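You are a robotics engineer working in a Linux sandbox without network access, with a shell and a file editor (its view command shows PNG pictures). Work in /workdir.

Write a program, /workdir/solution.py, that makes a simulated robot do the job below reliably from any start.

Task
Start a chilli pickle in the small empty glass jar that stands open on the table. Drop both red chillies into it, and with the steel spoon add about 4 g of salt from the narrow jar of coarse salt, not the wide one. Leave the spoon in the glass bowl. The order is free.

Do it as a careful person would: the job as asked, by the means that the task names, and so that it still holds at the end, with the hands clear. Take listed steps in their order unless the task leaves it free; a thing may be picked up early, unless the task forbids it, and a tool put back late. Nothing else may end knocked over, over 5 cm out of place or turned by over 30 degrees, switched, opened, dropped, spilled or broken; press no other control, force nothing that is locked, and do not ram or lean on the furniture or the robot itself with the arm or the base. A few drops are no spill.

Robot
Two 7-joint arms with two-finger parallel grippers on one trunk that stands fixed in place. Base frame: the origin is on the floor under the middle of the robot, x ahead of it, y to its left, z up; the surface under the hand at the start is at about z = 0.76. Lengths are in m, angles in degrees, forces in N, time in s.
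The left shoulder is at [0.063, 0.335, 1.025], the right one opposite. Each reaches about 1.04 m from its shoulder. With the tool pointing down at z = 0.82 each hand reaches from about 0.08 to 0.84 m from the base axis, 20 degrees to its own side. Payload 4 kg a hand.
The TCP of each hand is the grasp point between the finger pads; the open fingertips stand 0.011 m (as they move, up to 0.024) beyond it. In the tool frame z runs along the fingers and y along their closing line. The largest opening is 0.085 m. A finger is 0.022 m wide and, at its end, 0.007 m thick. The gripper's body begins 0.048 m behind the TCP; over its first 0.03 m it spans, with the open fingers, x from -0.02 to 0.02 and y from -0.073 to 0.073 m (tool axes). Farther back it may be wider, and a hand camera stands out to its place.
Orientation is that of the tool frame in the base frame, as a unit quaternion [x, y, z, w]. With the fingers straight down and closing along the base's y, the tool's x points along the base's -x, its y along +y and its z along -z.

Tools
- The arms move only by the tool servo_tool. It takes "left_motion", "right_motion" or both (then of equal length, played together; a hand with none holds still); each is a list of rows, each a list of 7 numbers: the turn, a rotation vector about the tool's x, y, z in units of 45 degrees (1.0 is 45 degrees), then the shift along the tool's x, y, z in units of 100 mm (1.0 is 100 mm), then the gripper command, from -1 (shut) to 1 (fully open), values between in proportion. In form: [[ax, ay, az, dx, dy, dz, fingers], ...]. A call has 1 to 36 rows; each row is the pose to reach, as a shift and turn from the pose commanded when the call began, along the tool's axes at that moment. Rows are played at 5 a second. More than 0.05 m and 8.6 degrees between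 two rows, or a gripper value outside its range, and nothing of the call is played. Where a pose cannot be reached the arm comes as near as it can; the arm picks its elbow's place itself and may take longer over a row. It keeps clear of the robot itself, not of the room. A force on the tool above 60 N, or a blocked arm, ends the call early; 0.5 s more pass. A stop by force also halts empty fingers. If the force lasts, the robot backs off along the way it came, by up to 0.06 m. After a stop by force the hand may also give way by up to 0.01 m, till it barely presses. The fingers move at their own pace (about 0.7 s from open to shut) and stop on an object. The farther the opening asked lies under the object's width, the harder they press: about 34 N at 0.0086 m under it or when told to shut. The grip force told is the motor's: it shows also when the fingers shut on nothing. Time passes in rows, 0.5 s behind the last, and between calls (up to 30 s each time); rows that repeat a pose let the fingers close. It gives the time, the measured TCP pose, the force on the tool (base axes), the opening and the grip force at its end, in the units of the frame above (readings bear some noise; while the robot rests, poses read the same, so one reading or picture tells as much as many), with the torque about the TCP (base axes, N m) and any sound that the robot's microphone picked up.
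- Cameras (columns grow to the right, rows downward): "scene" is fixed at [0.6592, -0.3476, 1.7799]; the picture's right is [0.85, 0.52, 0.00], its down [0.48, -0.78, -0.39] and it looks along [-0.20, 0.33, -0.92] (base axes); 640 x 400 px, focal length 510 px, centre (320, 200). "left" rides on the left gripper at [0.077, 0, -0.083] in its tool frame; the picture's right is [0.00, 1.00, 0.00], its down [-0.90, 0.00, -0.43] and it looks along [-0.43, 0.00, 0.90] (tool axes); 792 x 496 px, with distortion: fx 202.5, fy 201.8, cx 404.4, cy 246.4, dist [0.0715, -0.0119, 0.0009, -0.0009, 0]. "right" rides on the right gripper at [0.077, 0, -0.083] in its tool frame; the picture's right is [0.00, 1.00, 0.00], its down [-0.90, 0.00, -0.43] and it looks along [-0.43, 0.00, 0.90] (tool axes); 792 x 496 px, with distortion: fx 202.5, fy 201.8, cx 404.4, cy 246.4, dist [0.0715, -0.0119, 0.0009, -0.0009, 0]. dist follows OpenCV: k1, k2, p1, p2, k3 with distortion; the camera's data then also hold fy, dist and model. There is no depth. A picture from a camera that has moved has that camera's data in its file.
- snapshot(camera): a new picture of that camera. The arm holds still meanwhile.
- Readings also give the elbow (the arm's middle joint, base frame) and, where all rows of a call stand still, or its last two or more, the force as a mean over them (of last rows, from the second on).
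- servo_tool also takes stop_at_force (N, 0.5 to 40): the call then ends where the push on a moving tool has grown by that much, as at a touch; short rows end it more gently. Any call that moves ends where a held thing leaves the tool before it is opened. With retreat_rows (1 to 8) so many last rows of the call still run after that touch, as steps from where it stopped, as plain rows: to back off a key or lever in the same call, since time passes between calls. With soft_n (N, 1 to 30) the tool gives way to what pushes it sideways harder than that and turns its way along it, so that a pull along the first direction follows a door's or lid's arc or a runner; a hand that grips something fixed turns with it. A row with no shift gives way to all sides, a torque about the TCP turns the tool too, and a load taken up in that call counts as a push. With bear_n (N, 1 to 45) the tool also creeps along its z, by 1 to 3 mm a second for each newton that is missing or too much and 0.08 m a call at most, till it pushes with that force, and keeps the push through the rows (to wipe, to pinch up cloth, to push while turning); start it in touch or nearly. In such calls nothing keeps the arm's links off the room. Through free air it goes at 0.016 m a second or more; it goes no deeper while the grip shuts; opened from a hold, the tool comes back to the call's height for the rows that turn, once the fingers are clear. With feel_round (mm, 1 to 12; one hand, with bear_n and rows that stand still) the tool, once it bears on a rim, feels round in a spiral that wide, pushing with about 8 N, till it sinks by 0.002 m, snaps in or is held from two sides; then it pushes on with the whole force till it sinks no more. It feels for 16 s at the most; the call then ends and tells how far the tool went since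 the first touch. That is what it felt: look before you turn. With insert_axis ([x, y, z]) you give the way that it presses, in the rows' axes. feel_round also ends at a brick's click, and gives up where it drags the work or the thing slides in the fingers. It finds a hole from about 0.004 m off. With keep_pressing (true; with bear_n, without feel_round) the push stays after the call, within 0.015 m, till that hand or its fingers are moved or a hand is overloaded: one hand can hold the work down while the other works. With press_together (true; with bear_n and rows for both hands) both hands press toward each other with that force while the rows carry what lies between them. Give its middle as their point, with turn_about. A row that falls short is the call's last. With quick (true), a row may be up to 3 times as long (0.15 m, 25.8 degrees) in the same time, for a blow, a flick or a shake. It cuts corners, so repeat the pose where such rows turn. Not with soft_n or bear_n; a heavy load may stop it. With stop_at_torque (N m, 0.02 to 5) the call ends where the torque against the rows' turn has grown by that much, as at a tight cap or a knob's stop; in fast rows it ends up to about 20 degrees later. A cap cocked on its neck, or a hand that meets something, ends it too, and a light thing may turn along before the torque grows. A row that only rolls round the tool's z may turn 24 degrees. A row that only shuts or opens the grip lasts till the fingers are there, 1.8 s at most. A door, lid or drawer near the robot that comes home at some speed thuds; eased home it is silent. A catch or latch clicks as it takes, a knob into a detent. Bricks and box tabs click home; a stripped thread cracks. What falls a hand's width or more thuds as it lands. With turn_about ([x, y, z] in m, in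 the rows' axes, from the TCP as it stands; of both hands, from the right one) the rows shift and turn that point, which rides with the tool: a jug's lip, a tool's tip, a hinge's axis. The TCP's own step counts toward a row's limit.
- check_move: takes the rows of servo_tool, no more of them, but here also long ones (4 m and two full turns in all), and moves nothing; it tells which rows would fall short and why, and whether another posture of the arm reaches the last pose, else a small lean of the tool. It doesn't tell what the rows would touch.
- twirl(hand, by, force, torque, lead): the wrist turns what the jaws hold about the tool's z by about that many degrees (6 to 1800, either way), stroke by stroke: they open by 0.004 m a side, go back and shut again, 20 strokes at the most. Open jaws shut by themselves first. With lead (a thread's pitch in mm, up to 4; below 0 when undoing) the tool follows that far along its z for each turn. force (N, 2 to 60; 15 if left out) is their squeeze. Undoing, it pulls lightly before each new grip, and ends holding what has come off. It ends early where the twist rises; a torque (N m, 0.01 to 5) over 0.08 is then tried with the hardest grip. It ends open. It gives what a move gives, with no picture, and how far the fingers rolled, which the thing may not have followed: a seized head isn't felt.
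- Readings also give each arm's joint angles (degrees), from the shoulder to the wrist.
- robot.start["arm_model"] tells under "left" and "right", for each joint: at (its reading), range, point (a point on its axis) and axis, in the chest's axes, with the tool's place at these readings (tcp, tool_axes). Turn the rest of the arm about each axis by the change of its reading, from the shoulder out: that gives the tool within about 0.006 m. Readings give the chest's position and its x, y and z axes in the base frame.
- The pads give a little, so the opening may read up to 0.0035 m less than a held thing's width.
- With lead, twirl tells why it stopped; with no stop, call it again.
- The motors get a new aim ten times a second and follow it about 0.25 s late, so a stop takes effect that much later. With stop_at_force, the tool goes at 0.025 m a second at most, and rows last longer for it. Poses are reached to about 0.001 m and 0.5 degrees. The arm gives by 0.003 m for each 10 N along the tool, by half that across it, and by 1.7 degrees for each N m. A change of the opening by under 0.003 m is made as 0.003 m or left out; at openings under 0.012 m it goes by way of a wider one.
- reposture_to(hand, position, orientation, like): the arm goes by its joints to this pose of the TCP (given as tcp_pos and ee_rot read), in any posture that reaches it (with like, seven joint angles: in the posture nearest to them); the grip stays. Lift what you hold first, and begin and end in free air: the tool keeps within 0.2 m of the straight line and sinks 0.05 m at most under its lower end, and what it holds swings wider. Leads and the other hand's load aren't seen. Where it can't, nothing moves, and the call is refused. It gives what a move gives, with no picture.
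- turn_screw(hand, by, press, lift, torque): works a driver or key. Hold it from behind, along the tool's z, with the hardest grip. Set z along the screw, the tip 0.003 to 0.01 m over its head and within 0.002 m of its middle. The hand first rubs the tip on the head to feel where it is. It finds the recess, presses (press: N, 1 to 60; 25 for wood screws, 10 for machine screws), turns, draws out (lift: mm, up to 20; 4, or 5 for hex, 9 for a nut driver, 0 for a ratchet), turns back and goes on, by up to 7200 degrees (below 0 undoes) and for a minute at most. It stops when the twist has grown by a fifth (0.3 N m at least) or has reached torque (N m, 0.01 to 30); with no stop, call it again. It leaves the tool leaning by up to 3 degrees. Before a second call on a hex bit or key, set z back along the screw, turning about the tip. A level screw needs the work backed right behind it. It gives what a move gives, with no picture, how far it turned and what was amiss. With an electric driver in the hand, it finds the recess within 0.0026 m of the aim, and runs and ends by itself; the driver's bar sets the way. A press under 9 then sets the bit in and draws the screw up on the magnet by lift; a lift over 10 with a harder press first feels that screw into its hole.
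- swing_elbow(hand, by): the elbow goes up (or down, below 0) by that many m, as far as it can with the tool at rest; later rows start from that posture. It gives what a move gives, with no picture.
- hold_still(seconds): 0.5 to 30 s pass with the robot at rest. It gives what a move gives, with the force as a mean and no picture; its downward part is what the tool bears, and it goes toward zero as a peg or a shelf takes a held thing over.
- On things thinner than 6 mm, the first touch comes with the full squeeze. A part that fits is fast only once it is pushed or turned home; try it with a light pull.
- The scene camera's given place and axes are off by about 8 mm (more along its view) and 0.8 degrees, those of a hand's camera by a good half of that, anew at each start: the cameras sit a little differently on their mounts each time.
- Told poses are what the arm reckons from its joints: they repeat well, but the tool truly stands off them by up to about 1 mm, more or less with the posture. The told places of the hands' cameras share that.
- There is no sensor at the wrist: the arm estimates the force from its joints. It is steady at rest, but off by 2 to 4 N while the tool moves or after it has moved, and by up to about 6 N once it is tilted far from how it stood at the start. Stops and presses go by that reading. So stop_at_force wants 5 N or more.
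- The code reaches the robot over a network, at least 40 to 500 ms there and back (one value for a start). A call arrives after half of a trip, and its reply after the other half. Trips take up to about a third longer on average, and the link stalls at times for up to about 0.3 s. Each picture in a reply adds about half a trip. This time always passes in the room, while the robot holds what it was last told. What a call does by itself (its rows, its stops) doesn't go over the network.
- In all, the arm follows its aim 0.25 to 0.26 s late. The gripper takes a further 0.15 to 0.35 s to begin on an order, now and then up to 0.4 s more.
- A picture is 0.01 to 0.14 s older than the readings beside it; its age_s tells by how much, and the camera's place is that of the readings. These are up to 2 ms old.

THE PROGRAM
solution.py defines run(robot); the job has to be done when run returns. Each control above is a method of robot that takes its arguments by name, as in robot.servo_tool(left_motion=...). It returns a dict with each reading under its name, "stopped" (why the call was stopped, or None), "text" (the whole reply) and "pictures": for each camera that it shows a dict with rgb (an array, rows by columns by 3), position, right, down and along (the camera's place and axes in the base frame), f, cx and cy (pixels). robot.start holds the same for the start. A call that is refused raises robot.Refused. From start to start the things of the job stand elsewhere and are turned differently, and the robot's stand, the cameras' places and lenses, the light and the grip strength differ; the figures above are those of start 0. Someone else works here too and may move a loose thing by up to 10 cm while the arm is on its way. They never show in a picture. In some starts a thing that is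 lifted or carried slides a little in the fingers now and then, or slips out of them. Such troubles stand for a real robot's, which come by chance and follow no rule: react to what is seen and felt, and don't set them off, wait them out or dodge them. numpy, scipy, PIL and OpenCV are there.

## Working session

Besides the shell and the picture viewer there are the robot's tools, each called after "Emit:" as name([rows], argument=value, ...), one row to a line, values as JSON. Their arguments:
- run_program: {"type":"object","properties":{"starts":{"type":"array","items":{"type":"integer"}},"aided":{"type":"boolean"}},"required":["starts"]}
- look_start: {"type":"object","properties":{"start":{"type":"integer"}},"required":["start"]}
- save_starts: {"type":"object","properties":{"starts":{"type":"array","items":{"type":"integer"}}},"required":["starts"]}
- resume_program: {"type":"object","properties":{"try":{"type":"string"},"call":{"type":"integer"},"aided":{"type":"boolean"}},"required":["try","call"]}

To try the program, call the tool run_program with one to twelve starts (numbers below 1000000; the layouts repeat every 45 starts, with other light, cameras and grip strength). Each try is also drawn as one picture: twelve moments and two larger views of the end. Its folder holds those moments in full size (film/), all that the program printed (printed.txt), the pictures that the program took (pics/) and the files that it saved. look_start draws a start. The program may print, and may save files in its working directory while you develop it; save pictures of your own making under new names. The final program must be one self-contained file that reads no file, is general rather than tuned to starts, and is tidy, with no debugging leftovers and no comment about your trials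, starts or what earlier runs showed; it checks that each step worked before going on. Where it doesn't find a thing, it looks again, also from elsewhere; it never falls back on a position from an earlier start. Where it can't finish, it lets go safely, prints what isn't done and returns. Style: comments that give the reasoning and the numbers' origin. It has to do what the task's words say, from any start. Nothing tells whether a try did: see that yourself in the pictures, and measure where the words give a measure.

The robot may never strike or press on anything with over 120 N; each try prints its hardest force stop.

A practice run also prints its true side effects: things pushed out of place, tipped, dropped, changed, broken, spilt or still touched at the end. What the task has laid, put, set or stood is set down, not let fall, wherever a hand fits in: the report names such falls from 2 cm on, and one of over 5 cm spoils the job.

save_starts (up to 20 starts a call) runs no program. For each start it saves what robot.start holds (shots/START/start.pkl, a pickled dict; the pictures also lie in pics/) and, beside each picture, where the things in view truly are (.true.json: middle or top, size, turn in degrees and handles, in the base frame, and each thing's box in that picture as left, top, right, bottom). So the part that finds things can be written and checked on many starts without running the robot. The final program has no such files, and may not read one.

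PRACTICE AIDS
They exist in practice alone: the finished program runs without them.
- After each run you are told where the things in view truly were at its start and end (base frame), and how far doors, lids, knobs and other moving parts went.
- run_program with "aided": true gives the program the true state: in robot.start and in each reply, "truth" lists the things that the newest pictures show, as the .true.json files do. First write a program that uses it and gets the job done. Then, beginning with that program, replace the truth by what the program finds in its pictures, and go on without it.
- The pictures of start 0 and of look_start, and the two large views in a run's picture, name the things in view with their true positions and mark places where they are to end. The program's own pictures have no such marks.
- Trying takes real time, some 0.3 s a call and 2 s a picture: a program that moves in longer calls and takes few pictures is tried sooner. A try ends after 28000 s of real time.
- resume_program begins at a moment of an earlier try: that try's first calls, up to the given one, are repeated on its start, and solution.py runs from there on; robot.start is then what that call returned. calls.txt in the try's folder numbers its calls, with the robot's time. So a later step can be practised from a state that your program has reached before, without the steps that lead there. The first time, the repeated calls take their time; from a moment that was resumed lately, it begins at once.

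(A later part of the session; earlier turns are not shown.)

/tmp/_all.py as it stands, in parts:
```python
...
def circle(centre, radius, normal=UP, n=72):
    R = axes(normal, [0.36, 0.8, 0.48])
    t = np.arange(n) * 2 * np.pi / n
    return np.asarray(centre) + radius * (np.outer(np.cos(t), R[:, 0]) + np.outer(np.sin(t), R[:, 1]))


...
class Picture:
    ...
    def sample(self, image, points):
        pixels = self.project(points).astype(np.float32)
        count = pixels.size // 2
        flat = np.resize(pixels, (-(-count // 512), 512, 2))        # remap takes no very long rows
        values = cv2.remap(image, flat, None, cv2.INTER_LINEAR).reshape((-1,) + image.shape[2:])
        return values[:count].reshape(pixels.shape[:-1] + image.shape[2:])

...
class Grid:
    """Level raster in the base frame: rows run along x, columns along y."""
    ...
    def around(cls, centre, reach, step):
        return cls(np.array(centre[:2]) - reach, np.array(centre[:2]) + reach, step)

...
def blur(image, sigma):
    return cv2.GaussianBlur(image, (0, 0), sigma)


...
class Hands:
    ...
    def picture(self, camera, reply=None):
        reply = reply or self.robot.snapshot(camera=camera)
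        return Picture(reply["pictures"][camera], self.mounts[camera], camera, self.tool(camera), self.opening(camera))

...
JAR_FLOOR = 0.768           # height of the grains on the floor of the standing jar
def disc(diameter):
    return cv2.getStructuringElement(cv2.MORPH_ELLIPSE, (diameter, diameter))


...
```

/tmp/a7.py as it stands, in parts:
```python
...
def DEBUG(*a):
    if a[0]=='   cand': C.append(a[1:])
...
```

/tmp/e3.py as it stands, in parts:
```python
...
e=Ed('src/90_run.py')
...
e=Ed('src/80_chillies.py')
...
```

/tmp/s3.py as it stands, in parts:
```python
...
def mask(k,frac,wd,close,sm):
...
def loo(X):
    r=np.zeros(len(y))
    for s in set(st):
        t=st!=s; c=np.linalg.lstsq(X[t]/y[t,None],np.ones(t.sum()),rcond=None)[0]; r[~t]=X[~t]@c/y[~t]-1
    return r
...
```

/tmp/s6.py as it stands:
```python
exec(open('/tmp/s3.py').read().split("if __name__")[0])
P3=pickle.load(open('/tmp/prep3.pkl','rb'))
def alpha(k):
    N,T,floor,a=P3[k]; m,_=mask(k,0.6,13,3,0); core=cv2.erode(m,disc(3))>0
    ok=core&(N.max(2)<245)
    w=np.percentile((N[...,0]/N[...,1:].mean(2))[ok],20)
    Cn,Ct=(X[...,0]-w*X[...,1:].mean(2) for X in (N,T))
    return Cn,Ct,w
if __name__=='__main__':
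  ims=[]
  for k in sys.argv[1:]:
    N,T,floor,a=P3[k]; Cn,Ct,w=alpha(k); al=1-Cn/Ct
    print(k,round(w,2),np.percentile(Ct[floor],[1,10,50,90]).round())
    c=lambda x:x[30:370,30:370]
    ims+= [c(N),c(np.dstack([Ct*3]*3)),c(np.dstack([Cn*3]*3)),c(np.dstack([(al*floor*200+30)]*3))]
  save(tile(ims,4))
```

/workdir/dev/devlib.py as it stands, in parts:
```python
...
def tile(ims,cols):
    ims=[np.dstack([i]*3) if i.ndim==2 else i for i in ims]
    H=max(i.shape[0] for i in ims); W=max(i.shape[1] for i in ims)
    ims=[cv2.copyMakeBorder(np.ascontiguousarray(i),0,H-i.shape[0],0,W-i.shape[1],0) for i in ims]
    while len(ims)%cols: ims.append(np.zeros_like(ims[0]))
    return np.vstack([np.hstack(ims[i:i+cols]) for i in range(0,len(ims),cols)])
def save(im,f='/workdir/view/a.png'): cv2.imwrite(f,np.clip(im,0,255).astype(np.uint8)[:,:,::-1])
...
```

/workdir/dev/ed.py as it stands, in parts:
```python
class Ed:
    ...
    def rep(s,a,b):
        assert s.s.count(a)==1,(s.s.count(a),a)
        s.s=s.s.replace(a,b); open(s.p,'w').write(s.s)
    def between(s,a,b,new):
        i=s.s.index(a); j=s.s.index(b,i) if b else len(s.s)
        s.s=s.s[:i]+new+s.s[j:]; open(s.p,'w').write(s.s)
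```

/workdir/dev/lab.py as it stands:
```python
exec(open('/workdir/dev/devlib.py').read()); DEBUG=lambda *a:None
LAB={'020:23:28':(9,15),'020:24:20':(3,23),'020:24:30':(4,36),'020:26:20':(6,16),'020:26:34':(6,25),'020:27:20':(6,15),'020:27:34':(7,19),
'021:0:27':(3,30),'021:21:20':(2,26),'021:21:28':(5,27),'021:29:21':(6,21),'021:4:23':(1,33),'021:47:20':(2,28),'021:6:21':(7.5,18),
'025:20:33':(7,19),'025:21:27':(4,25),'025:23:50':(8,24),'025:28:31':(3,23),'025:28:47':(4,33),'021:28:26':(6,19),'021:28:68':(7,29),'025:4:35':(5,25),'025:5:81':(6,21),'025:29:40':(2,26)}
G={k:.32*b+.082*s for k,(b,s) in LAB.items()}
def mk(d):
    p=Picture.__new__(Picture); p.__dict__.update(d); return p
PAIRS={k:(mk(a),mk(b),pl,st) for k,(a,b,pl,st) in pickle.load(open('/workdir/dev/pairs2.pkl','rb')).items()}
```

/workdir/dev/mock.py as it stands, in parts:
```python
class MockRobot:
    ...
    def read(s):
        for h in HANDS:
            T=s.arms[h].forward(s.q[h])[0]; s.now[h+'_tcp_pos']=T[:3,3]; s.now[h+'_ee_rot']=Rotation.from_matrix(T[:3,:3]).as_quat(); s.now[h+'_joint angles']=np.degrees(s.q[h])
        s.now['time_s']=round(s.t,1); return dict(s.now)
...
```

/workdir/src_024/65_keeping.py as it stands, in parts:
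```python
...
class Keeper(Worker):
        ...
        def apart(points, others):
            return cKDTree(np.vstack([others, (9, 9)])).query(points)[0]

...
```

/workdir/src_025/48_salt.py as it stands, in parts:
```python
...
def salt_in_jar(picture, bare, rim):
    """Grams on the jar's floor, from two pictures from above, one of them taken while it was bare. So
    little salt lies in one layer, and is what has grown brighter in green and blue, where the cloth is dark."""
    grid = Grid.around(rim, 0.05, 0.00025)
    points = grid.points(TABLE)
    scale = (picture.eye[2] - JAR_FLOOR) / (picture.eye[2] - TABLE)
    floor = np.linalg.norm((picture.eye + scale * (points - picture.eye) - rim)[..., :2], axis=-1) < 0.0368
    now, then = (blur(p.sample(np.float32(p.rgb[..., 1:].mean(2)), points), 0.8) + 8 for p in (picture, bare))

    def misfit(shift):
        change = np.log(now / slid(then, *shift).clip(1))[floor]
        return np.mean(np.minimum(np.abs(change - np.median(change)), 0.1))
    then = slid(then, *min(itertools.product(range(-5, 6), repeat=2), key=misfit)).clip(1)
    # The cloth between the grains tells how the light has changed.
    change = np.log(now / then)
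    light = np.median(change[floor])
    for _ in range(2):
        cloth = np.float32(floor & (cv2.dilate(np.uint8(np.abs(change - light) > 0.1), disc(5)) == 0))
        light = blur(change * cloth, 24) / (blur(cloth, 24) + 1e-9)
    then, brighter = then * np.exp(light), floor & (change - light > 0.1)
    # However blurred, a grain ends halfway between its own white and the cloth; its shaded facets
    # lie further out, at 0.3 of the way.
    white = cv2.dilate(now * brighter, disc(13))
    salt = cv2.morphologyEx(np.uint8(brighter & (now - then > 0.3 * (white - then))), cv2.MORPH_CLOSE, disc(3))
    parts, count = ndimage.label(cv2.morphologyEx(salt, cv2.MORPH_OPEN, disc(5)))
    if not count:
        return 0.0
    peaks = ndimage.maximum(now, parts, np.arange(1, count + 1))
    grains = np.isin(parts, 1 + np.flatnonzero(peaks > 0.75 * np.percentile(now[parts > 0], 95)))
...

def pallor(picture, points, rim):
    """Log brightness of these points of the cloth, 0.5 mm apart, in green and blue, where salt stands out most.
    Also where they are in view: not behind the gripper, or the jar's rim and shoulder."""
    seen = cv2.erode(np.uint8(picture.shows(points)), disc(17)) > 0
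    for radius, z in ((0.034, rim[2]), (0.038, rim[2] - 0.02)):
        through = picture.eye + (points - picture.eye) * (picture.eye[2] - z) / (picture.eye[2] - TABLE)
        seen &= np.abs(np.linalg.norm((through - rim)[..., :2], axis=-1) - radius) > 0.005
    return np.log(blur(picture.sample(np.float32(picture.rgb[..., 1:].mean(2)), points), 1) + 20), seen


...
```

View /workdir/view/a.png

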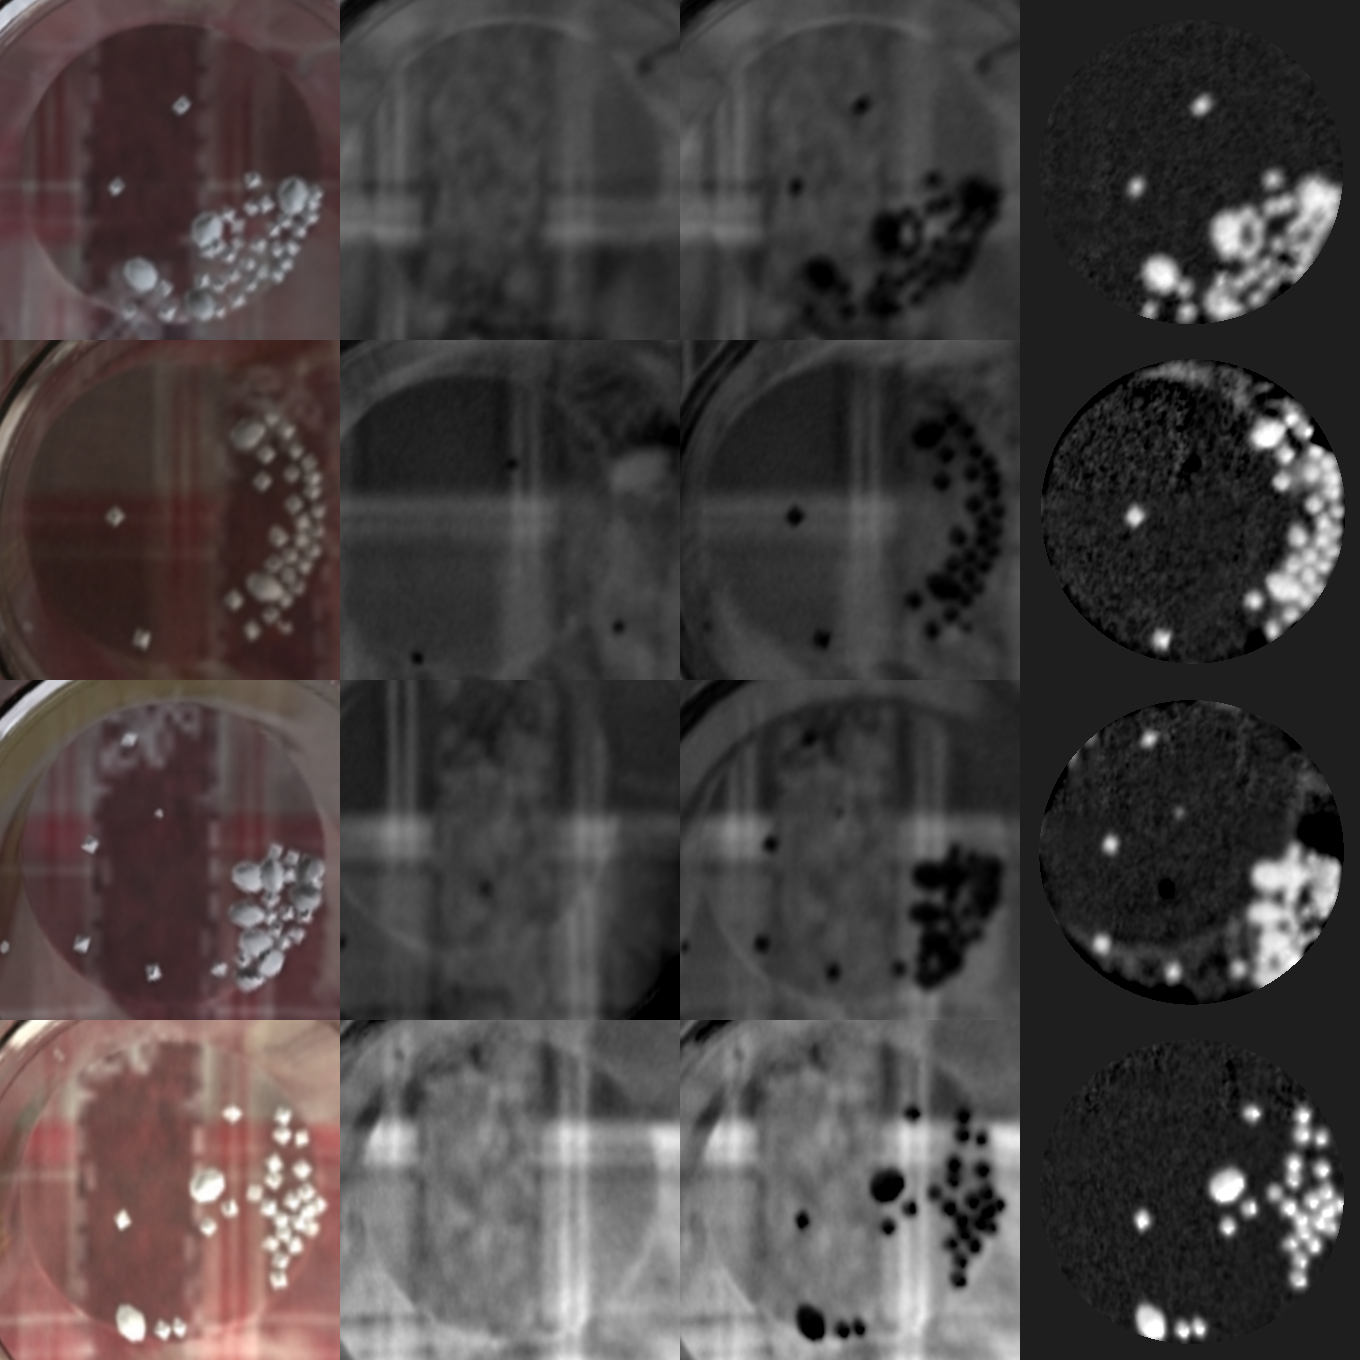

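```bash
cd /workdir && cat > /tmp/s7.py <<'E'
exec(open('/tmp/s6.py').read().split("if __name__")[0])
MM={k:(mask(k,0.3,13,3,0)[0],mask(k,0.6,13,3,0)[0]) for k in K}
def est(k,gam,pct,dil,clip,norm):
    N,T,floor,a=P3[k]; m,core=MM[k]; core=cv2.erode(core,disc(3))>0
    ok=core&(N.max(2)<245)
    N,T=(N/255)**gam,(T/255)**gam
    w=np.percentile((N[...,0]/N[...,1:].mean(2))[ok],pct)
    Cn,Ct=(X[...,0]-w*X[...,1:].mean(2) for X in (N,T))
    al=np.clip(1-Cn/np.maximum(Ct,1e-3),*clip); reg=cv2.dilate(m,disc(dil))>0
    return (al*reg).sum()*a
res=[]
for p in itertools.product((1,1.5,2.2),(5,10,20,35,50),(5,9,13,19),((0,1),(-1,2)),(0,)):
    F=np.array([[est(k,*p)] for k in K]); r=loo(F); res.append((round(r.std(),3),round(np.abs(r).max(),2),p,np.round(np.mean(y/F[:,0]),5),r))
res.sort(key=lambda r:r[0])
for r in res[:14]: print(r[:4])
for k,r in zip(K,res[0][4]): print(k,round(r,2))
E
python3 /tmp/s7.py
```

```text
Traceback (most recent call last):
  File "/tmp/s7.py", line 1, in <module>
    exec(open('/tmp/s6.py').read().split("if __name__")[0])
    ~~~~^^^^^^^^^^^^^^^^^^^^^^^^^^^^^^^^^^^^^^^^^^^^^^^^^^^
  File "<string>", line 1
    exec(open('/tmp/s3.py').read().split("
                                         ^
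SyntaxError: unterminated string literal (detected at line 1)
```

```bash
cd /workdir && sed -i '1d' /tmp/s7.py && sed -i '1i exec(open("/tmp/s3.py").read().split("if __na"+"me__")[0]); P3=pickle.load(open("/tmp/prep3.pkl","rb"))' /tmp/s7.py && python3 /tmp/s7.py
```

```text
(np.float64(0.135), np.float64(0.28), (1, 10, 19, (-1, 2), 0), np.float64(0.00835))
(np.float64(0.136), np.float64(0.27), (1, 5, 19, (-1, 2), 0), np.float64(0.00855))
(np.float64(0.136), np.float64(0.28), (1, 20, 19, (-1, 2), 0), np.float64(0.00803))
(np.float64(0.136), np.float64(0.24), (1, 50, 13, (0, 1), 0), np.float64(0.00723))
(np.float64(0.136), np.float64(0.24), (1, 50, 19, (0, 1), 0), np.float64(0.00713))
(np.float64(0.137), np.float64(0.24), (1, 35, 13, (0, 1), 0), np.float64(0.00759))
(np.float64(0.137), np.float64(0.24), (1, 35, 19, (0, 1), 0), np.float64(0.00748))
(np.float64(0.137), np.float64(0.26), (1, 35, 19, (-1, 2), 0), np.float64(0.00756))
(np.float64(0.137), np.float64(0.23), (1, 50, 9, (0, 1), 0), np.float64(0.00741))
(np.float64(0.138), np.float64(0.23), (1.5, 50, 13, (0, 1), 0), np.float64(0.0078))
(np.float64(0.139), np.float64(0.28), (1, 10, 13, (-1, 2), 0), np.float64(0.00834))
(np.float64(0.139), np.float64(0.24), (1, 35, 9, (0, 1), 0), np.float64(0.00778))
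(np.float64(0.139), np.float64(0.23), (1.5, 50, 9, (0, 1), 0), np.float64(0.00801))
(np.float64(0.139), np.float64(0.24), (1.5, 50, 19, (0, 1), 0), np.float64(0.00767))
020:23:28 -0.07
020:24:20 0.01
020:24:30 -0.06
020:26:20 -0.09
020:26:34 -0.12
020:27:20 -0.06
020:27:34 -0.08
021:0:27 0.12
021:21:20 0.1
021:21:28 0.07
021:29:21 0.11
021:4:23 0.18
021:47:20 0.15
021:6:21 -0.2
025:20:33 0.12
025:21:27 0.07
025:23:50 -0.02
025:28:31 -0.24
025:28:47 -0.19
021:28:26 -0.21
021:28:68 -0.18
025:4:35 -0.02
025:5:81 -0.06
025:29:40 0.28/tmp/s7.py:7: RuntimeWarning: invalid value encountered in divide
  w=np.percentile((N[...,0]/N[...,1:].mean(2))[ok],pct)
```

```bash
cd /workdir && cat > /tmp/s8.py <<'E'
exec(open("/tmp/s7.py").read().split("res=[]")[0])
for k in K:
    N,T,floor,a=P3[k]; m,core=MM[k]; core=cv2.erode(core,disc(3))>0
    ok=core&(N.max(2)<245); w=np.percentile((N[...,0]/(N[...,1:].mean(2)+1e-3))[ok],20)
    Cn,Ct=(X[...,0]-w*X[...,1:].mean(2) for X in (N,T)); al=np.clip(1-Cn/np.maximum(Ct,1e-3),-1,2)
    parts,n=ndimage.label(cv2.dilate(m,disc(13))); ar=ndimage.sum(al,parts,range(1,n+1))*a; am=ndimage.sum(m,parts,range(1,n+1))*a
    b,s=LAB[k]
    print(k,LAB[k],'tot %.0f  /(45b+12.5s) %.2f'%(ar.sum(),ar.sum()/(45*b+12.5*s)),'small',ar[(am>6)&(am<19)].round(1),'big',ar[(am>35)&(am<62)].round(1))
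E
python3 /tmp/s8.py
```

```text
020:23:28 (9, 15) tot 503  /(45b+12.5s) 0.85 small [11.7 11.1] big [48.]
020:24:20 (3, 23) tot 372  /(45b+12.5s) 0.88 small [13.   9.9 10.7 10.4 10.4] big [64.2]
020:24:30 (4, 36) tot 512  /(45b+12.5s) 0.81 small [12.6 10.   8.9] big []
020:26:20 (6, 16) tot 382  /(45b+12.5s) 0.81 small [10.1 10.4 10.5] big []
020:26:34 (6, 25) tot 452  /(45b+12.5s) 0.78 small [10.2 10.6  8.6] big []
020:27:20 (6, 15) tot 377  /(45b+12.5s) 0.82 small [12.4 11.3 10.7] big [45.8]
020:27:34 (7, 19) tot 449  /(45b+12.5s) 0.81 small [11.8 10.9 10.7] big [45.6]
021:0:27 (3, 30) tot 501  /(45b+12.5s) 0.98 small [13.4 14.6 11.8 13.3] big []
021:21:20 (2, 26) tot 389  /(45b+12.5s) 0.94 small [11.6 14.3 11.9] big [55.6]
021:21:28 (5, 27) tot 517  /(45b+12.5s) 0.92 small [11.8 13.2 11.6] big [54.6]
021:29:21 (6, 21) tot 535  /(45b+12.5s) 1.01 small [6.8] big [63.1]
021:4:23 (1, 33) tot 446  /(45b+12.5s) 0.97 small [8.9] big []
021:47:20 (2, 28) tot 450  /(45b+12.5s) 1.02 small [14.6 14.4] big []
021:6:21 (7.5, 18) tot 403  /(45b+12.5s) 0.72 small [ 9.4 10.1 13.9 11.9] big []
025:20:33 (7, 19) tot 540  /(45b+12.5s) 0.98 small [12.6 13.8 11.6] big [47.6 43. ]
025:21:27 (4, 25) tot 441  /(45b+12.5s) 0.90 small [14.5 10.2 11.6  9.7] big [48.2]
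025:23:50 (8, 24) tot 564  /(45b+12.5s) 0.85 small [11.3 11.  11.3] big []
025:28:31 (3, 23) tot 292  /(45b+12.5s) 0.69 small [11.6] big []
025:28:47 (4, 33) tot 431  /(45b+12.5s) 0.73 small [11.5 12.5] big []
021:28:26 (6, 19) tot 360  /(45b+12.5s) 0.71 small [] big [39.]
021:28:68 (7, 29) tot 497  /(45b+12.5s) 0.73 small [13.1 11.6  9.3  8.6] big [39.]
025:4:35 (5, 25) tot 445  /(45b+12.5s) 0.83 small [11.4 10.5 10.   9.7] big []
025:5:81 (6, 21) tot 444  /(45b+12.5s) 0.83 small [16.3] big [41.6 45.1]
025:29:40 (2, 26) tot 448  /(45b+12.5s) 1.08 small [12.7 14.2] big []
```

```bash
cd /workdir && cat > /tmp/s9.py <<'E'
exec(open("/tmp/s7.py").read().split("res=[]")[0])
def pack(k,frac,s1,s2,r,thr):
    now,then,floor,a=PR[k]; m,_=mask(k,frac,13,3,0); d=np.maximum(now-then,0)*floor
    white=cv2.dilate(d,disc(25))+1
    sc=(blur(d,s1)-blur(d,s2)*thr)*(m>0); n=0; pts=[]
    sc=np.ascontiguousarray(sc,np.float32)
    while True:
        _,v,_,c=cv2.minMaxLoc(sc)
        if v<=0: break
        cv2.circle(sc,c,r,0,-1); pts.append(c)
    return pts
if __name__=='__main__':
  res=[]
  for p in itertools.product((0.3,0.45,0.6),(2.5,4),(8,),(10,11,12,13,14),(0,0.7,0.9,1.0)):
    F=np.array([[len(pack(k,*p))] for k in K],float); r=loo(F); res.append((round(r.std(),3),round(np.abs(r).max(),2),p,np.round(np.mean(y/F[:,0]),5),r))
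  res.sort(key=lambda r:r[0])
  for r in res[:14]: print(r[:4])
  for k,r in zip(K,res[0][4]): print(k,round(r,2))
E
python3 /tmp/s9.py
```

```text
(np.float64(0.097), np.float64(0.21), (0.45, 4, 8, 13, 0.7), np.float64(0.08757))
(np.float64(0.1), np.float64(0.21), (0.3, 4, 8, 14, 0.7), np.float64(0.08674))
(np.float64(0.101), np.float64(0.22), (0.3, 2.5, 8, 14, 0.7), np.float64(0.08575))
(np.float64(0.101), np.float64(0.23), (0.3, 4, 8, 14, 0), np.float64(0.08493))
(np.float64(0.104), np.float64(0.24), (0.3, 2.5, 8, 14, 0), np.float64(0.08549))
(np.float64(0.104), np.float64(0.24), (0.45, 4, 8, 12, 0.7), np.float64(0.081))
(np.float64(0.104), np.float64(0.24), (0.45, 4, 8, 14, 0), np.float64(0.0925))
(np.float64(0.106), np.float64(0.27), (0.45, 2.5, 8, 13, 0), np.float64(0.08584))
(np.float64(0.107), np.float64(0.24), (0.45, 2.5, 8, 14, 0), np.float64(0.09236))
(np.float64(0.108), np.float64(0.23), (0.3, 4, 8, 14, 0.9), np.float64(0.09031))
(np.float64(0.108), np.float64(0.24), (0.45, 4, 8, 12, 0), np.float64(0.07936))
(np.float64(0.108), np.float64(0.24), (0.45, 4, 8, 13, 0), np.float64(0.0869))
(np.float64(0.108), np.float64(0.21), (0.6, 2.5, 8, 12, 0.9), np.float64(0.08958))
(np.float64(0.109), np.float64(0.25), (0.45, 2.5, 8, 14, 0.7), np.float64(0.09146))
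020:23:28 0.0
020:24:20 0.1
020:24:30 0.07
020:26:20 0.04
020:26:34 -0.0
020:27:20 0.01
020:27:34 -0.0
021:0:27 -0.02
021:21:20 0.1
021:21:28 0.12
021:29:21 0.12
021:4:23 0.06
021:47:20 0.03
021:6:21 -0.21
025:20:33 0.05
025:21:27 -0.01
025:23:50 -0.03
025:28:31 -0.11
025:28:47 -0.18
021:28:26 -0.2
021:28:68 -0.18
025:4:35 0.02
025:5:81 -0.03
025:29:40 0.07
```

```bash
cd /workdir && cat > /tmp/s10.py <<'E'
exec(open("/tmp/s9.py").read().split("if __na"+"me__")[0])
def alpha(k):
    N,T,floor,a=P3[k]; m,core=MM[k]; core=cv2.erode(core,disc(3))>0
    ok=core&(N.max(2)<245); w=np.percentile((N[...,0]/(N[...,1:].mean(2)+1e-3))[ok],20)
    Cn,Ct=(X[...,0]-w*X[...,1:].mean(2) for X in (N,T)); return np.float32(np.clip(1-Cn/np.maximum(Ct,1e-3),0,1)*cv2.dilate(m,disc(13)))
AL={k:alpha(k) for k in K}
res=[]
for p in ((0.45,4,8,13,0.7),(0.3,4,8,14,0.7),(0.3,4,8,14,0),(0.45,4,8,13,0),(0.45,4,8,14,0),(0.4,4,8,14,0)):
    C=np.array([len(pack(k,*p)) for k in K],float)
    for sg,th in itertools.product((6,10,14,20),(0.5,0.6,0.7,0.8)):
        H=np.array([np.maximum(blur(AL[k],sg)-th,0).sum()*PR[k][3] for k in K]); F=np.column_stack([C,H]); r=loo(F)
        res.append((round(r.std(),3),round(np.abs(r).max(),2),p,'alpha',sg,th,np.linalg.lstsq(F/y[:,None],np.ones(len(y)),rcond=None)[0].round(4),r))
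    for cl,d in itertools.product((3,7,11),(12,16,20,24)):
        H=np.array([(cv2.distanceTransform(np.uint8(mask(k,0.3,13,cl,0)[0]),cv2.DIST_L2,5)>d).sum()*PR[k][3] for k in K]); F=np.column_stack([C,H]); r=loo(F)
        res.append((round(r.std(),3),round(np.abs(r).max(),2),p,'dt',cl,d,np.linalg.lstsq(F/y[:,None],np.ones(len(y)),rcond=None)[0].round(4),r))
res.sort(key=lambda r:r[0])
for r in res[:10]: print(r[:-1])
for r in [r for r in res if r[3]=='dt'][:5]: print(r[:-1])
for k,r in zip(K,res[0][-1]): print(k,round(r,2))
E
python3 /tmp/s10.py
```

```text
(np.float64(0.076), np.float64(0.18), (0.3, 4, 8, 14, 0), 'dt', 11, 24, array([0.082 , 0.0204]))
(np.float64(0.077), np.float64(0.19), (0.3, 4, 8, 14, 0.7), 'alpha', 20, 0.6, array([0.0833, 0.0895]))
(np.float64(0.078), np.float64(0.21), (0.45, 4, 8, 13, 0.7), 'alpha', 20, 0.6, array([0.0844, 0.0811]))
(np.float64(0.082), np.float64(0.18), (0.45, 4, 8, 13, 0.7), 'alpha', 20, 0.5, array([0.0824, 0.0237]))
(np.float64(0.082), np.float64(0.2), (0.3, 4, 8, 14, 0.7), 'alpha', 14, 0.7, array([0.0832, 0.1092]))
(np.float64(0.083), np.float64(0.2), (0.45, 4, 8, 13, 0.7), 'alpha', 14, 0.7, array([0.0842, 0.0977]))
(np.float64(0.083), np.float64(0.19), (0.3, 4, 8, 14, 0), 'dt', 7, 20, array([0.0819, 0.0333]))
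(np.float64(0.084), np.float64(0.22), (0.45, 4, 8, 13, 0), 'alpha', 20, 0.6, array([0.0831, 0.0933]))
(np.float64(0.086), np.float64(0.2), (0.45, 4, 8, 13, 0.7), 'alpha', 14, 0.6, array([0.082, 0.027]))
(np.float64(0.086), np.float64(0.23), (0.45, 4, 8, 14, 0), 'alpha', 14, 0.7, array([0.0887, 0.1029]))
(np.float64(0.076), np.float64(0.18), (0.3, 4, 8, 14, 0), 'dt', 11, 24, array([0.082 , 0.0204]))
(np.float64(0.083), np.float64(0.19), (0.3, 4, 8, 14, 0), 'dt', 7, 20, array([0.0819, 0.0333]))
(np.float64(0.087), np.float64(0.2), (0.45, 4, 8, 13, 0.7), 'dt', 11, 20, array([0.0837, 0.0084]))
(np.float64(0.088), np.float64(0.24), (0.45, 4, 8, 14, 0), 'dt', 7, 20, array([0.0894, 0.0272]))
(np.float64(0.089), np.float64(0.23), (0.45, 4, 8, 14, 0), 'dt', 11, 24, array([0.0895, 0.0164]))
020:23:28 -0.0
020:24:20 0.04
020:24:30 -0.01
020:26:20 -0.09
020:26:34 -0.06
020:27:20 0.04
020:27:34 -0.05
021:0:27 0.01
021:21:20 0.07
021:21:28 0.04
021:29:21 0.09
021:4:23 0.09
021:47:20 0.09
021:6:21 -0.11
025:20:33 0.06
025:21:27 0.02
025:23:50 -0.04
025:28:31 -0.17
025:28:47 0.03
021:28:26 -0.18
021:28:68 0.02
025:4:35 0.02
025:5:81 -0.03
025:29:40 0.07
```

```bash
cd /workdir && python3 - <<'E'
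exec(open('/workdir/dev/ed.py').read()); e=Ed('src/48_salt.py')
e.between('''    # However blurred, a grain ends halfway''','''def pallor(''','''    # A grain's shaded facets reach 0.3 of the way from the cloth to its own white.
    white = cv2.dilate(now * brighter, disc(13))
    salt = cv2.morphologyEx(np.uint8(brighter & (now - then > 0.3 * (white - then))), cv2.MORPH_CLOSE, disc(3))
    parts, count = ndimage.label(cv2.morphologyEx(salt, cv2.MORPH_OPEN, disc(5)))
    if not count:
        return 0.0
    peaks = ndimage.maximum(now, parts, np.arange(1, count + 1))
    salt = np.uint8(np.isin(parts, 1 + np.flatnonzero(peaks > 0.75 * np.percentile(now[parts > 0], 95))))
    if DEBUG: picture.mask, picture.points = salt, points
    # Blur swells the grains but does not shift them, so they are counted, brightest first and 3.5 mm apart.
    # A small one weighs 0.082 g; a big one holds four such spots and weighs four times as much.
    spots, grains = blur(np.float32(np.maximum(now - then, 0) * floor), 4) * salt, 0
    while spots.any():
        cv2.circle(spots, cv2.minMaxLoc(spots)[3], 14, 0, -1)
        grains += 1
    # From 6 mm inside a closed patch on, they lie in a heap: 0.02 g more to the square mm.
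    heap = cv2.distanceTransform(cv2.morphologyEx(salt, cv2.MORPH_CLOSE, disc(11)), cv2.DIST_L2, 5) > 24
    return float(0.082 * grains + 0.02 * heap.sum() * (1000 * grid.step * scale) ** 2)


''')
e.rep('''So
    little salt lies in one layer, and is what has grown brighter in green and blue, where the cloth is dark."""''','''Salt
    is what has grown brighter in green and blue, where the cloth is dark. Good to about 8 %."""''')
E
sed -n 1,52p src/48_salt.py; python3 - <<'E'
exec(open('/workdir/dev/lab.py').read())
r=[]
for k,(p,b,pl,st) in PAIRS.items():
    g=salt_in_jar(p,b,pl); print(k,round(g,2),round(G.get(k,0),2)); 
    if k in G: r.append(g/G[k])
print(np.mean(r),np.std(r))
E
grep -H "LOAD\|SALT load\|counted\|shed\|scooped" runs/02[015]_start*/log.txt | sed 's/runs.//; s/.log.txt//' | head -150
```

```text
JAR_FLOOR = 0.768           # height of the grains on the floor of the standing jar


def disc(diameter):
    return cv2.getStructuringElement(cv2.MORPH_ELLIPSE, (diameter, diameter))


def salt_in_jar(picture, bare, rim):
    """Grams on the jar's floor, from two pictures from above, one of them taken while it was bare. Salt
    is what has grown brighter in green and blue, where the cloth is dark. Good to about 8 %."""
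    grid = Grid.around(rim, 0.05, 0.00025)
    points = grid.points(TABLE)
    scale = (picture.eye[2] - JAR_FLOOR) / (picture.eye[2] - TABLE)
    floor = np.linalg.norm((picture.eye + scale * (points - picture.eye) - rim)[..., :2], axis=-1) < 0.0368
    now, then = (blur(p.sample(np.float32(p.rgb[..., 1:].mean(2)), points), 0.8) + 8 for p in (picture, bare))

    def misfit(shift):
        change = np.log(now / slid(then, *shift).clip(1))[floor]
        return np.mean(np.minimum(np.abs(change - np.median(change)), 0.1))

    then = slid(then, *min(itertools.product(range(-5, 6), repeat=2), key=misfit)).clip(1)
    # The cloth between the grains tells how the light has changed.
    change = np.log(now / then)
    light = np.median(change[floor])
    for _ in range(2):
        cloth = np.float32(floor & (cv2.dilate(np.uint8(np.abs(change - light) > 0.1), disc(5)) == 0))
        light = blur(change * cloth, 24) / (blur(cloth, 24) + 1e-9)
    then, brighter = then * np.exp(light), floor & (change - light > 0.1)
    # A grain's shaded facets reach 0.3 of the way from the cloth to its own white.
    white = cv2.dilate(now * brighter, disc(13))
    salt = cv2.morphologyEx(np.uint8(brighter & (now - then > 0.3 * (white - then))), cv2.MORPH_CLOSE, disc(3))
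    parts, count = ndimage.label(cv2.morphologyEx(salt, cv2.MORPH_OPEN, disc(5)))
    if not count:
        return 0.0
    peaks = ndimage.maximum(now, parts, np.arange(1, count + 1))
    salt = np.uint8(np.isin(parts, 1 + np.flatnonzero(peaks > 0.75 * np.percentile(now[parts > 0], 95))))
    if DEBUG: picture.mask, picture.points = salt, points
    # Blur swells the grains but does not shift them, so they are counted, brightest first and 3.5 mm apart.
    # A small one weighs 0.082 g; a big one holds four such spots and weighs four times as much.
    spots, grains = blur(np.float32(np.maximum(now - then, 0) * floor), 4) * salt, 0
    while spots.any():
        cv2.circle(spots, cv2.minMaxLoc(spots)[3], 14, 0, -1)
        grains += 1
    # From 6 mm inside a closed patch on, they lie in a heap: 0.02 g more to the square mm.
    heap = cv2.distanceTransform(cv2.morphologyEx(salt, cv2.MORPH_CLOSE, disc(11)), cv2.DIST_L2, 5) > 24
    return float(0.082 * grains + 0.02 * heap.sum() * (1000 * grid.step * scale) ** 2)


def pallor(picture, points, rim):
    """Log brightness of these points of the cloth, 0.5 mm apart, in green and blue, where salt stands out most.
020:23:28 4.1 4.11
020:24:20 2.95 2.85
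020:24:30 4.18 4.23
020:26:20 2.95 3.23
020:26:34 3.75 3.97
020:27:20 3.28 3.15
020:27:34 3.61 3.8
020:27:56 3.85 0
021:0:27 3.47 3.42
021:21:20 2.95 2.77
021:21:28 3.94 3.81
021:28:26 2.88 3.48
021:28:38 3.81 0
021:28:61 3.6 0
021:28:68 4.59 4.62
021:29:21 3.94 3.64
021:4:23 3.28 3.03
021:4:32 10.35 0
021:47:20 3.2 2.94
021:6:21 3.48 3.88
021:6:32 4.86 0
025:20:33 4.02 3.8
025:21:27 3.36 3.33
025:23:50 4.35 4.53
025:28:31 2.38 2.85
025:28:40 3.64 0
025:28:47 3.98 3.99
025:29:33 2.79 0
025:29:40 2.95 2.77
025:4:35 3.69 3.65
025:5:81 3.53 3.64
0.9943251022097558 0.07053550354764489
020_start23:   LOAD False 0.0 141.8
020_start23:   LOAD True 2.11 147.9
020_start23:   scooped 0.072 heap 0.0678
020_start23:   LOAD True 3.01 154.0
020_start23:   scooped 0.0722 heap 0.0683
020_start23:   counted 4.03 trust 0.76
020_start23:   SALT load 3.01 spooned 3.01 total 3.78 174.4
020_start24:   LOAD False 0.0 95.5
020_start24:   LOAD True 3.12 100.7
020_start24:   scooped 0.072 heap 0.0658
020_start24:   counted 2.50 trust 0.85
020_start24:   SALT load 3.12 spooned 3.12 total 2.60 116.9
020_start24:   LOAD False 0.0 124.1
020_start24:   LOAD True 0.93 129.1
020_start24:   scooped 0.0684 heap 0.0665
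020_start24:   LOAD True 2.22 134.1
020_start24:   scooped 0.0681 heap 0.0646
020_start24:   LOAD False 0.0 139.3
020_start24:   shed 47.790363138140684
020_start24:   LOAD True 1.13 144.3
020_start24:   scooped 0.0672 heap 0.0649
020_start24:   counted 3.59 trust 0.85
020_start24:   SALT load 1.13 spooned 4.25 total 3.61 160.2
020_start26:   LOAD False 0.0 107.8
020_start26:   LOAD True 3.51 113.5
020_start26:   scooped 0.072 heap 0.065
020_start26:   counted 3.12 trust 0.85
020_start26:   SALT load 3.51 spooned 3.51 total 3.18 132.4
020_start26:   LOAD False 0.0 140.2
020_start26:   LOAD True 1.44 145.5
020_start26:   scooped 0.0665 heap 0.0636
020_start26:   LOAD False 0.0 151.0
020_start26:   shed 49.78858589298206
020_start26:   LOAD True 1.16 156.5
020_start26:   scooped 0.0651 heap 0.0627
020_start26:   LOAD False 0.0 161.9
020_start26:   shed 49.78858589298206
020_start26:   LOAD True 0.26 167.5
020_start26:   scooped 0.0642 heap 0.0637
020_start26:   LOAD True 1.25 172.9
020_start26:   scooped 0.0649 heap 0.0627
020_start26:   LOAD False 0.0 178.4
020_start26:   shed 49.78858589298206
020_start26:   LOAD True 0.58 184.0
020_start26:   scooped 0.0641 heap 0.063
020_start26:   counted 3.67 trust 0.85
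020_start26:   SALT load 0.58 spooned 4.09 total 3.68 202.2
020_start27:   LOAD False 0.01 104.0
020_start27:   LOAD True 2.98 109.3
020_start27:   scooped 0.072 heap 0.0661
020_start27:   counted 2.89 trust 0.85
020_start27:   SALT load 2.98 spooned 2.98 total 2.90 125.6
020_start27:   LOAD False 0.01 132.2
020_start27:   LOAD True 1.67 137.6
020_start27:   scooped 0.0681 heap 0.0647
020_start27:   LOAD False 0.08 142.7
020_start27:   shed 48.84906863773427
020_start27:   LOAD True 1.78 148.0
020_start27:   scooped 0.0666 heap 0.0631
020_start27:   LOAD False 0.23 153.1
020_start27:   shed 48.84906863773427
020_start27:   LOAD True 1.96 158.4
020_start27:   scooped 0.0649 heap 0.0612
020_start27:   LOAD False 0.35 163.3
020_start27:   shed 48.84906863773427
020_start27:   LOAD True 0.3 168.6
020_start27:   scooped 0.0628 heap 0.0636
020_start27:   LOAD True 0.34 174.1
020_start27:   scooped 0.0653 heap 0.0659
020_start27:   counted 3.52 trust 0.85
020_start27:   SALT load 0.34 spooned 3.32 total 3.48 188.8
020_start27:   LOAD False 0.04 296.9
020_start27:   LOAD True 2.39 303.0
020_start27:   scooped 0.0667 heap 0.062
020_start27:   LOAD False 0.74 307.9
020_start27:   shed 50.82762497975431
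020_start27:   LOAD False 0.23 313.6
020_start27:   shed 53.82762497975431
020_start27:   counted 3.58 trust 0.85
020_start27:   SALT load 0.23 spooned 3.55 total 3.60 330.3
021_start0:   LOAD False 0.0 98.0
021_start0:   LOAD True 1.85 103.1
021_start0:   scooped 0.072 heap 0.0684
021_start0:   LOAD True 4.36 108.3
021_start0:   scooped 0.073 heap 0.0662
021_start0:   LOAD False 0.64 113.1
021_start0:   shed 40.91
021_start0:   LOAD True 5.21 118.3
021_start0:   scooped 0.0721 heap 0.0623
021_start0:   LOAD False 2.35 123.0
021_start0:   shed 40.91
021_start0:   LOAD True 3.94 128.2
021_start0:   scooped 0.0665 heap 0.061
021_start0:   LOAD False 2.1 133.0
021_start0:   shed 40.91
021_start0:   LOAD True 3.24 138.2
021_start0:   scooped 0.0654 heap 0.061
021_start0:   counted 4.13 trust 0.85
021_start0:   SALT load 3.24 spooned 3.24 total 4.00 158.9
021_start18:   LOAD False 0.08 177.8
021_start18:   LOAD True 1.73 184.1
021_start18:   scooped 0.072 heap 0.0686
021_start18:   LOAD True 6.69 189.4
021_start18:   scooped 0.0734 heap 0.0618
021_start18:   LOAD False 3.07 194.1
021_start18:   shed 40.91
021_start18:   SALT load 3.07 spooned 3.07 total 3.07 208.1
021_start18:   LOAD False 0.08 231.7
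021_start18:   LOAD True 0.39 237.0
021_start18:   scooped 0.0634 heap 0.0627
021_start18:   LOAD True 0.69 242.3
021_start18:   scooped 0.0639 heap 0.0629
021_start18:   SALT load 0.69 spooned 3.76 total 3.76 258.1
021_start21:   LOAD False 0.0 112.3
021_start21:   LOAD True 2.88 118.3
021_start21:   scooped 0.072 heap 0.0663
021_start21:   counted 3.47 trust 0.85
021_start21:   SALT load 2.88 spooned 2.88 total 3.38 141.1
021_start21:   LOAD False 0.0 154.8
021_start21:   LOAD True 1.2 160.4
021_start21:   scooped 0.0674 heap 0.065
021_start21:   LOAD False 0.66 166.1
021_start21:   shed 50.49300851983977
021_start21:   counted 4.63 trust 0.85
021_start21:   SALT load 0.66 spooned 3.54 total 4.54 185.3
021_start28:   LOAD False 0.0 141.4
021_start28:   LOAD True 2.96 147.1
021_start28:   scooped 0.072 heap 0.0661
021_start28:   counted 3.02 trust 0.85
021_start28:   SALT load 2.96 spooned 2.96 total 3.01 163.8
021_start28:   LOAD False 0.01 172.1
021_start28:   LOAD True 2.06 177.8
021_start28:   scooped 0.0679 heap 0.0638
021_start28:   LOAD False 0.0 183.2
021_start28:   shed 49.21837315352741
021_start28:   LOAD True 0.39 188.9
021_start28:   scooped 0.0656 heap 0.0648
021_start28:   LOAD True 1.16 194.6
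021_start28:   scooped 0.0662 heap 0.0642
021_start28:   LOAD False 0.38 200.1
021_start28:   shed 49.21837315352741
021_start28:   LOAD True 1.06 205.8
021_start28:   scooped 0.0656 heap 0.0639
021_start28:   counted 3.40 trust 0.85
021_start28:   SALT load 1.06 spooned 4.03 total 3.50 222.4
021_start28:   LOAD False 0.02 323.6
021_start28:   LOAD True 2.02 329.3
021_start28:   scooped 0.0647 heap 0.0607
021_start28:   LOAD False 0.04 334.6
021_start28:   shed 50.91293765052355
```

```bash
cd /workdir && cat > /tmp/s11.py <<'E'
exec(open('/workdir/dev/lab.py').read())
K=list(G); y=np.array([G[k] for k in K])
def flat(picture,rim):
    grid = Grid.around(rim, 0.04, 0.00025*1.03)
    points = grid.points(JAR_FLOOR)
    floor = np.linalg.norm((points - rim)[..., :2], axis=-1) < 0.0368
    return blur(picture.sample(np.float32(picture.rgb), points), 0.8), floor
FL={k:flat(PAIRS[k][0],PAIRS[k][2]) for k in PAIRS}
FB={k:flat(PAIRS[k][1],PAIRS[k][3]) for k in PAIRS}
def maps(N,floor):
    L=np.log(N+8); red=blur(L[...,0]-L[...,1:].mean(2),1.5); light=L[...,1:].mean(2)
    return red,light
ims=[]
for k in sys.argv[1:]:
    N,floor=FL[k]; red,light=maps(N,floor)
    lo,hi=np.percentile(red[floor],[0.5,70]); l0,l1=np.percentile(light[floor],[30,99.5])
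    a=np.clip(1-(red-lo)/(hi-lo),0,1); b=np.clip((light-l0)/(l1-l0),0,1)
    ims+=[np.dstack([a*255*floor]*3),np.dstack([a*b*255*floor]*3)]
save(tile(ims,4))
E
python3 /tmp/s11.py 020:24:30 021:47:20 021:6:21 025:29:40 021:0:27 025:20:33 025:21:27 021:4:32
```

```text
(no output)
```

View /workdir/view/a.png

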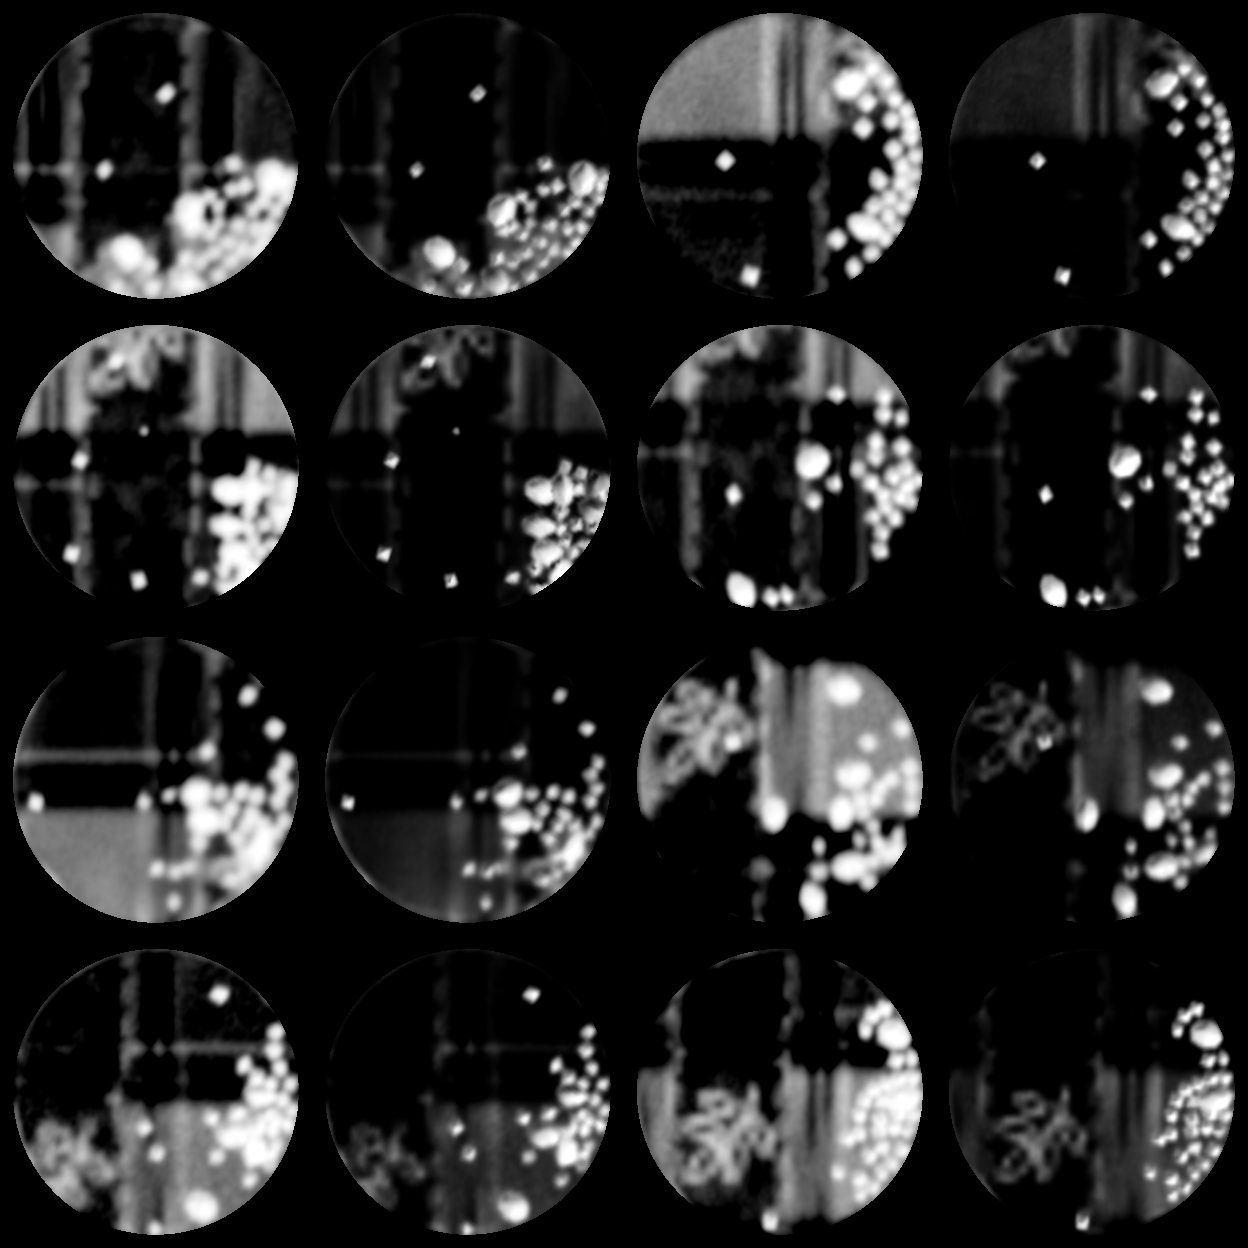

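```bash
cd /workdir && cat > /tmp/s12.py <<'E'
exec(open('/tmp/s11.py').read().split('ims=[]')[0])
st=np.array([k.split(':')[1] for k in K])
def loo(X):
    r=np.zeros(len(y))
    for s in set(st):
        t=st!=s; c=np.linalg.lstsq(X[t]/y[t,None],np.ones(t.sum()),rcond=None)[0]; r[~t]=X[~t]@c/y[~t]-1
    return r
def prod(N,floor):
    red,light=maps(N,floor)
    lo,hi=np.percentile(red[floor],[0.5,70]); l0,l1=np.percentile(light[floor],[30,99.5])
    return np.float32(np.clip(1-(red-lo)/(hi-lo),0,1)*np.clip((light-l0)/(l1-l0),0,1)*floor)
PP={k:prod(*FL[k]) for k in FL}
def count(P,thr,top,r,sg=4):
    tophat=P-cv2.morphologyEx(P,cv2.MORPH_OPEN,disc(41))
    m=cv2.morphologyEx(np.uint8((P>thr)&(tophat>top)),cv2.MORPH_OPEN,disc(3))
    sc=blur(P,sg)*m; n=0
    while sc.any():
        cv2.circle(sc,cv2.minMaxLoc(sc)[3],r,0,-1); n+=1
    heap=(cv2.distanceTransform(cv2.morphologyEx(m,cv2.MORPH_CLOSE,disc(11)),cv2.DIST_L2,5)>24).sum()*0.0625
    return n,heap
if __name__=='__main__':
  res=[]
  for p in itertools.product((0.35,0.42,0.5,0.6),(-1,0.15,0.25,0.35),(11,12,13,14)):
    F=np.array([count(PP[k],*p) for k in K],float)
    for cols in ([0],[0,1]):
        r=loo(F[:,cols]); res.append((round(r.std(),3),round(np.abs(r).max(),2),p,np.linalg.lstsq(F[:,cols]/y[:,None],np.ones(len(y)),rcond=None)[0].round(4),r))
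  res.sort(key=lambda r:r[0])
  for r in res[:14]: print(r[:4])
  for r in [r for r in res if len(r[3])==1][:4]: print(r[:4])
  for k,r in zip(K,res[0][4]): print(k,round(r,2))
E
python3 /tmp/s12.py
```

```text
(np.float64(0.086), np.float64(0.15), (0.5, -1, 13), array([0.095]))
(np.float64(0.086), np.float64(0.15), (0.5, -1, 13), array([0.0947, 0.0084]))
(np.float64(0.086), np.float64(0.15), (0.5, 0.15, 13), array([0.0945, 0.2132]))
(np.float64(0.087), np.float64(0.19), (0.5, -1, 12), array([0.0861, 0.0152]))
(np.float64(0.087), np.float64(0.15), (0.5, 0.15, 13), array([0.0951]))
(np.float64(0.088), np.float64(0.2), (0.5, -1, 12), array([0.0866]))
(np.float64(0.088), np.float64(0.19), (0.5, 0.15, 12), array([0.0858, 0.3099]))
(np.float64(0.09), np.float64(0.2), (0.5, -1, 11), array([0.0804]))
(np.float64(0.09), np.float64(0.2), (0.5, -1, 11), array([0.0802, 0.006 ]))
(np.float64(0.09), np.float64(0.2), (0.5, 0.15, 12), array([0.0866]))
(np.float64(0.091), np.float64(0.2), (0.5, 0.15, 11), array([0.0801, 0.1835]))
(np.float64(0.091), np.float64(0.2), (0.6, -1, 11), array([0.0907]))
(np.float64(0.091), np.float64(0.2), (0.6, -1, 11), array([0.0907, 0.    ]))
(np.float64(0.091), np.float64(0.2), (0.6, 0.15, 11), array([0.0907]))
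(np.float64(0.086), np.float64(0.15), (0.5, -1, 13), array([0.095]))
(np.float64(0.087), np.float64(0.15), (0.5, 0.15, 13), array([0.0951]))
(np.float64(0.088), np.float64(0.2), (0.5, -1, 12), array([0.0866]))
(np.float64(0.09), np.float64(0.2), (0.5, -1, 11), array([0.0804]))
020:23:28 -0.08
020:24:20 0.11
020:24:30 0.06
020:26:20 -0.0
020:26:34 -0.04
020:27:20 -0.13
020:27:34 -0.13
021:0:27 0.12
021:21:20 0.03
021:21:28 0.02
021:29:21 0.02
021:4:23 0.14
021:47:20 0.07
021:6:21 -0.15
025:20:33 -0.08
025:21:27 0.0
025:23:50 0.0
025:28:31 -0.04
025:28:47 -0.08
021:28:26 -0.08
021:28:68 -0.11
025:4:35 -0.03
025:5:81 0.07
025:29:40 0.14
```

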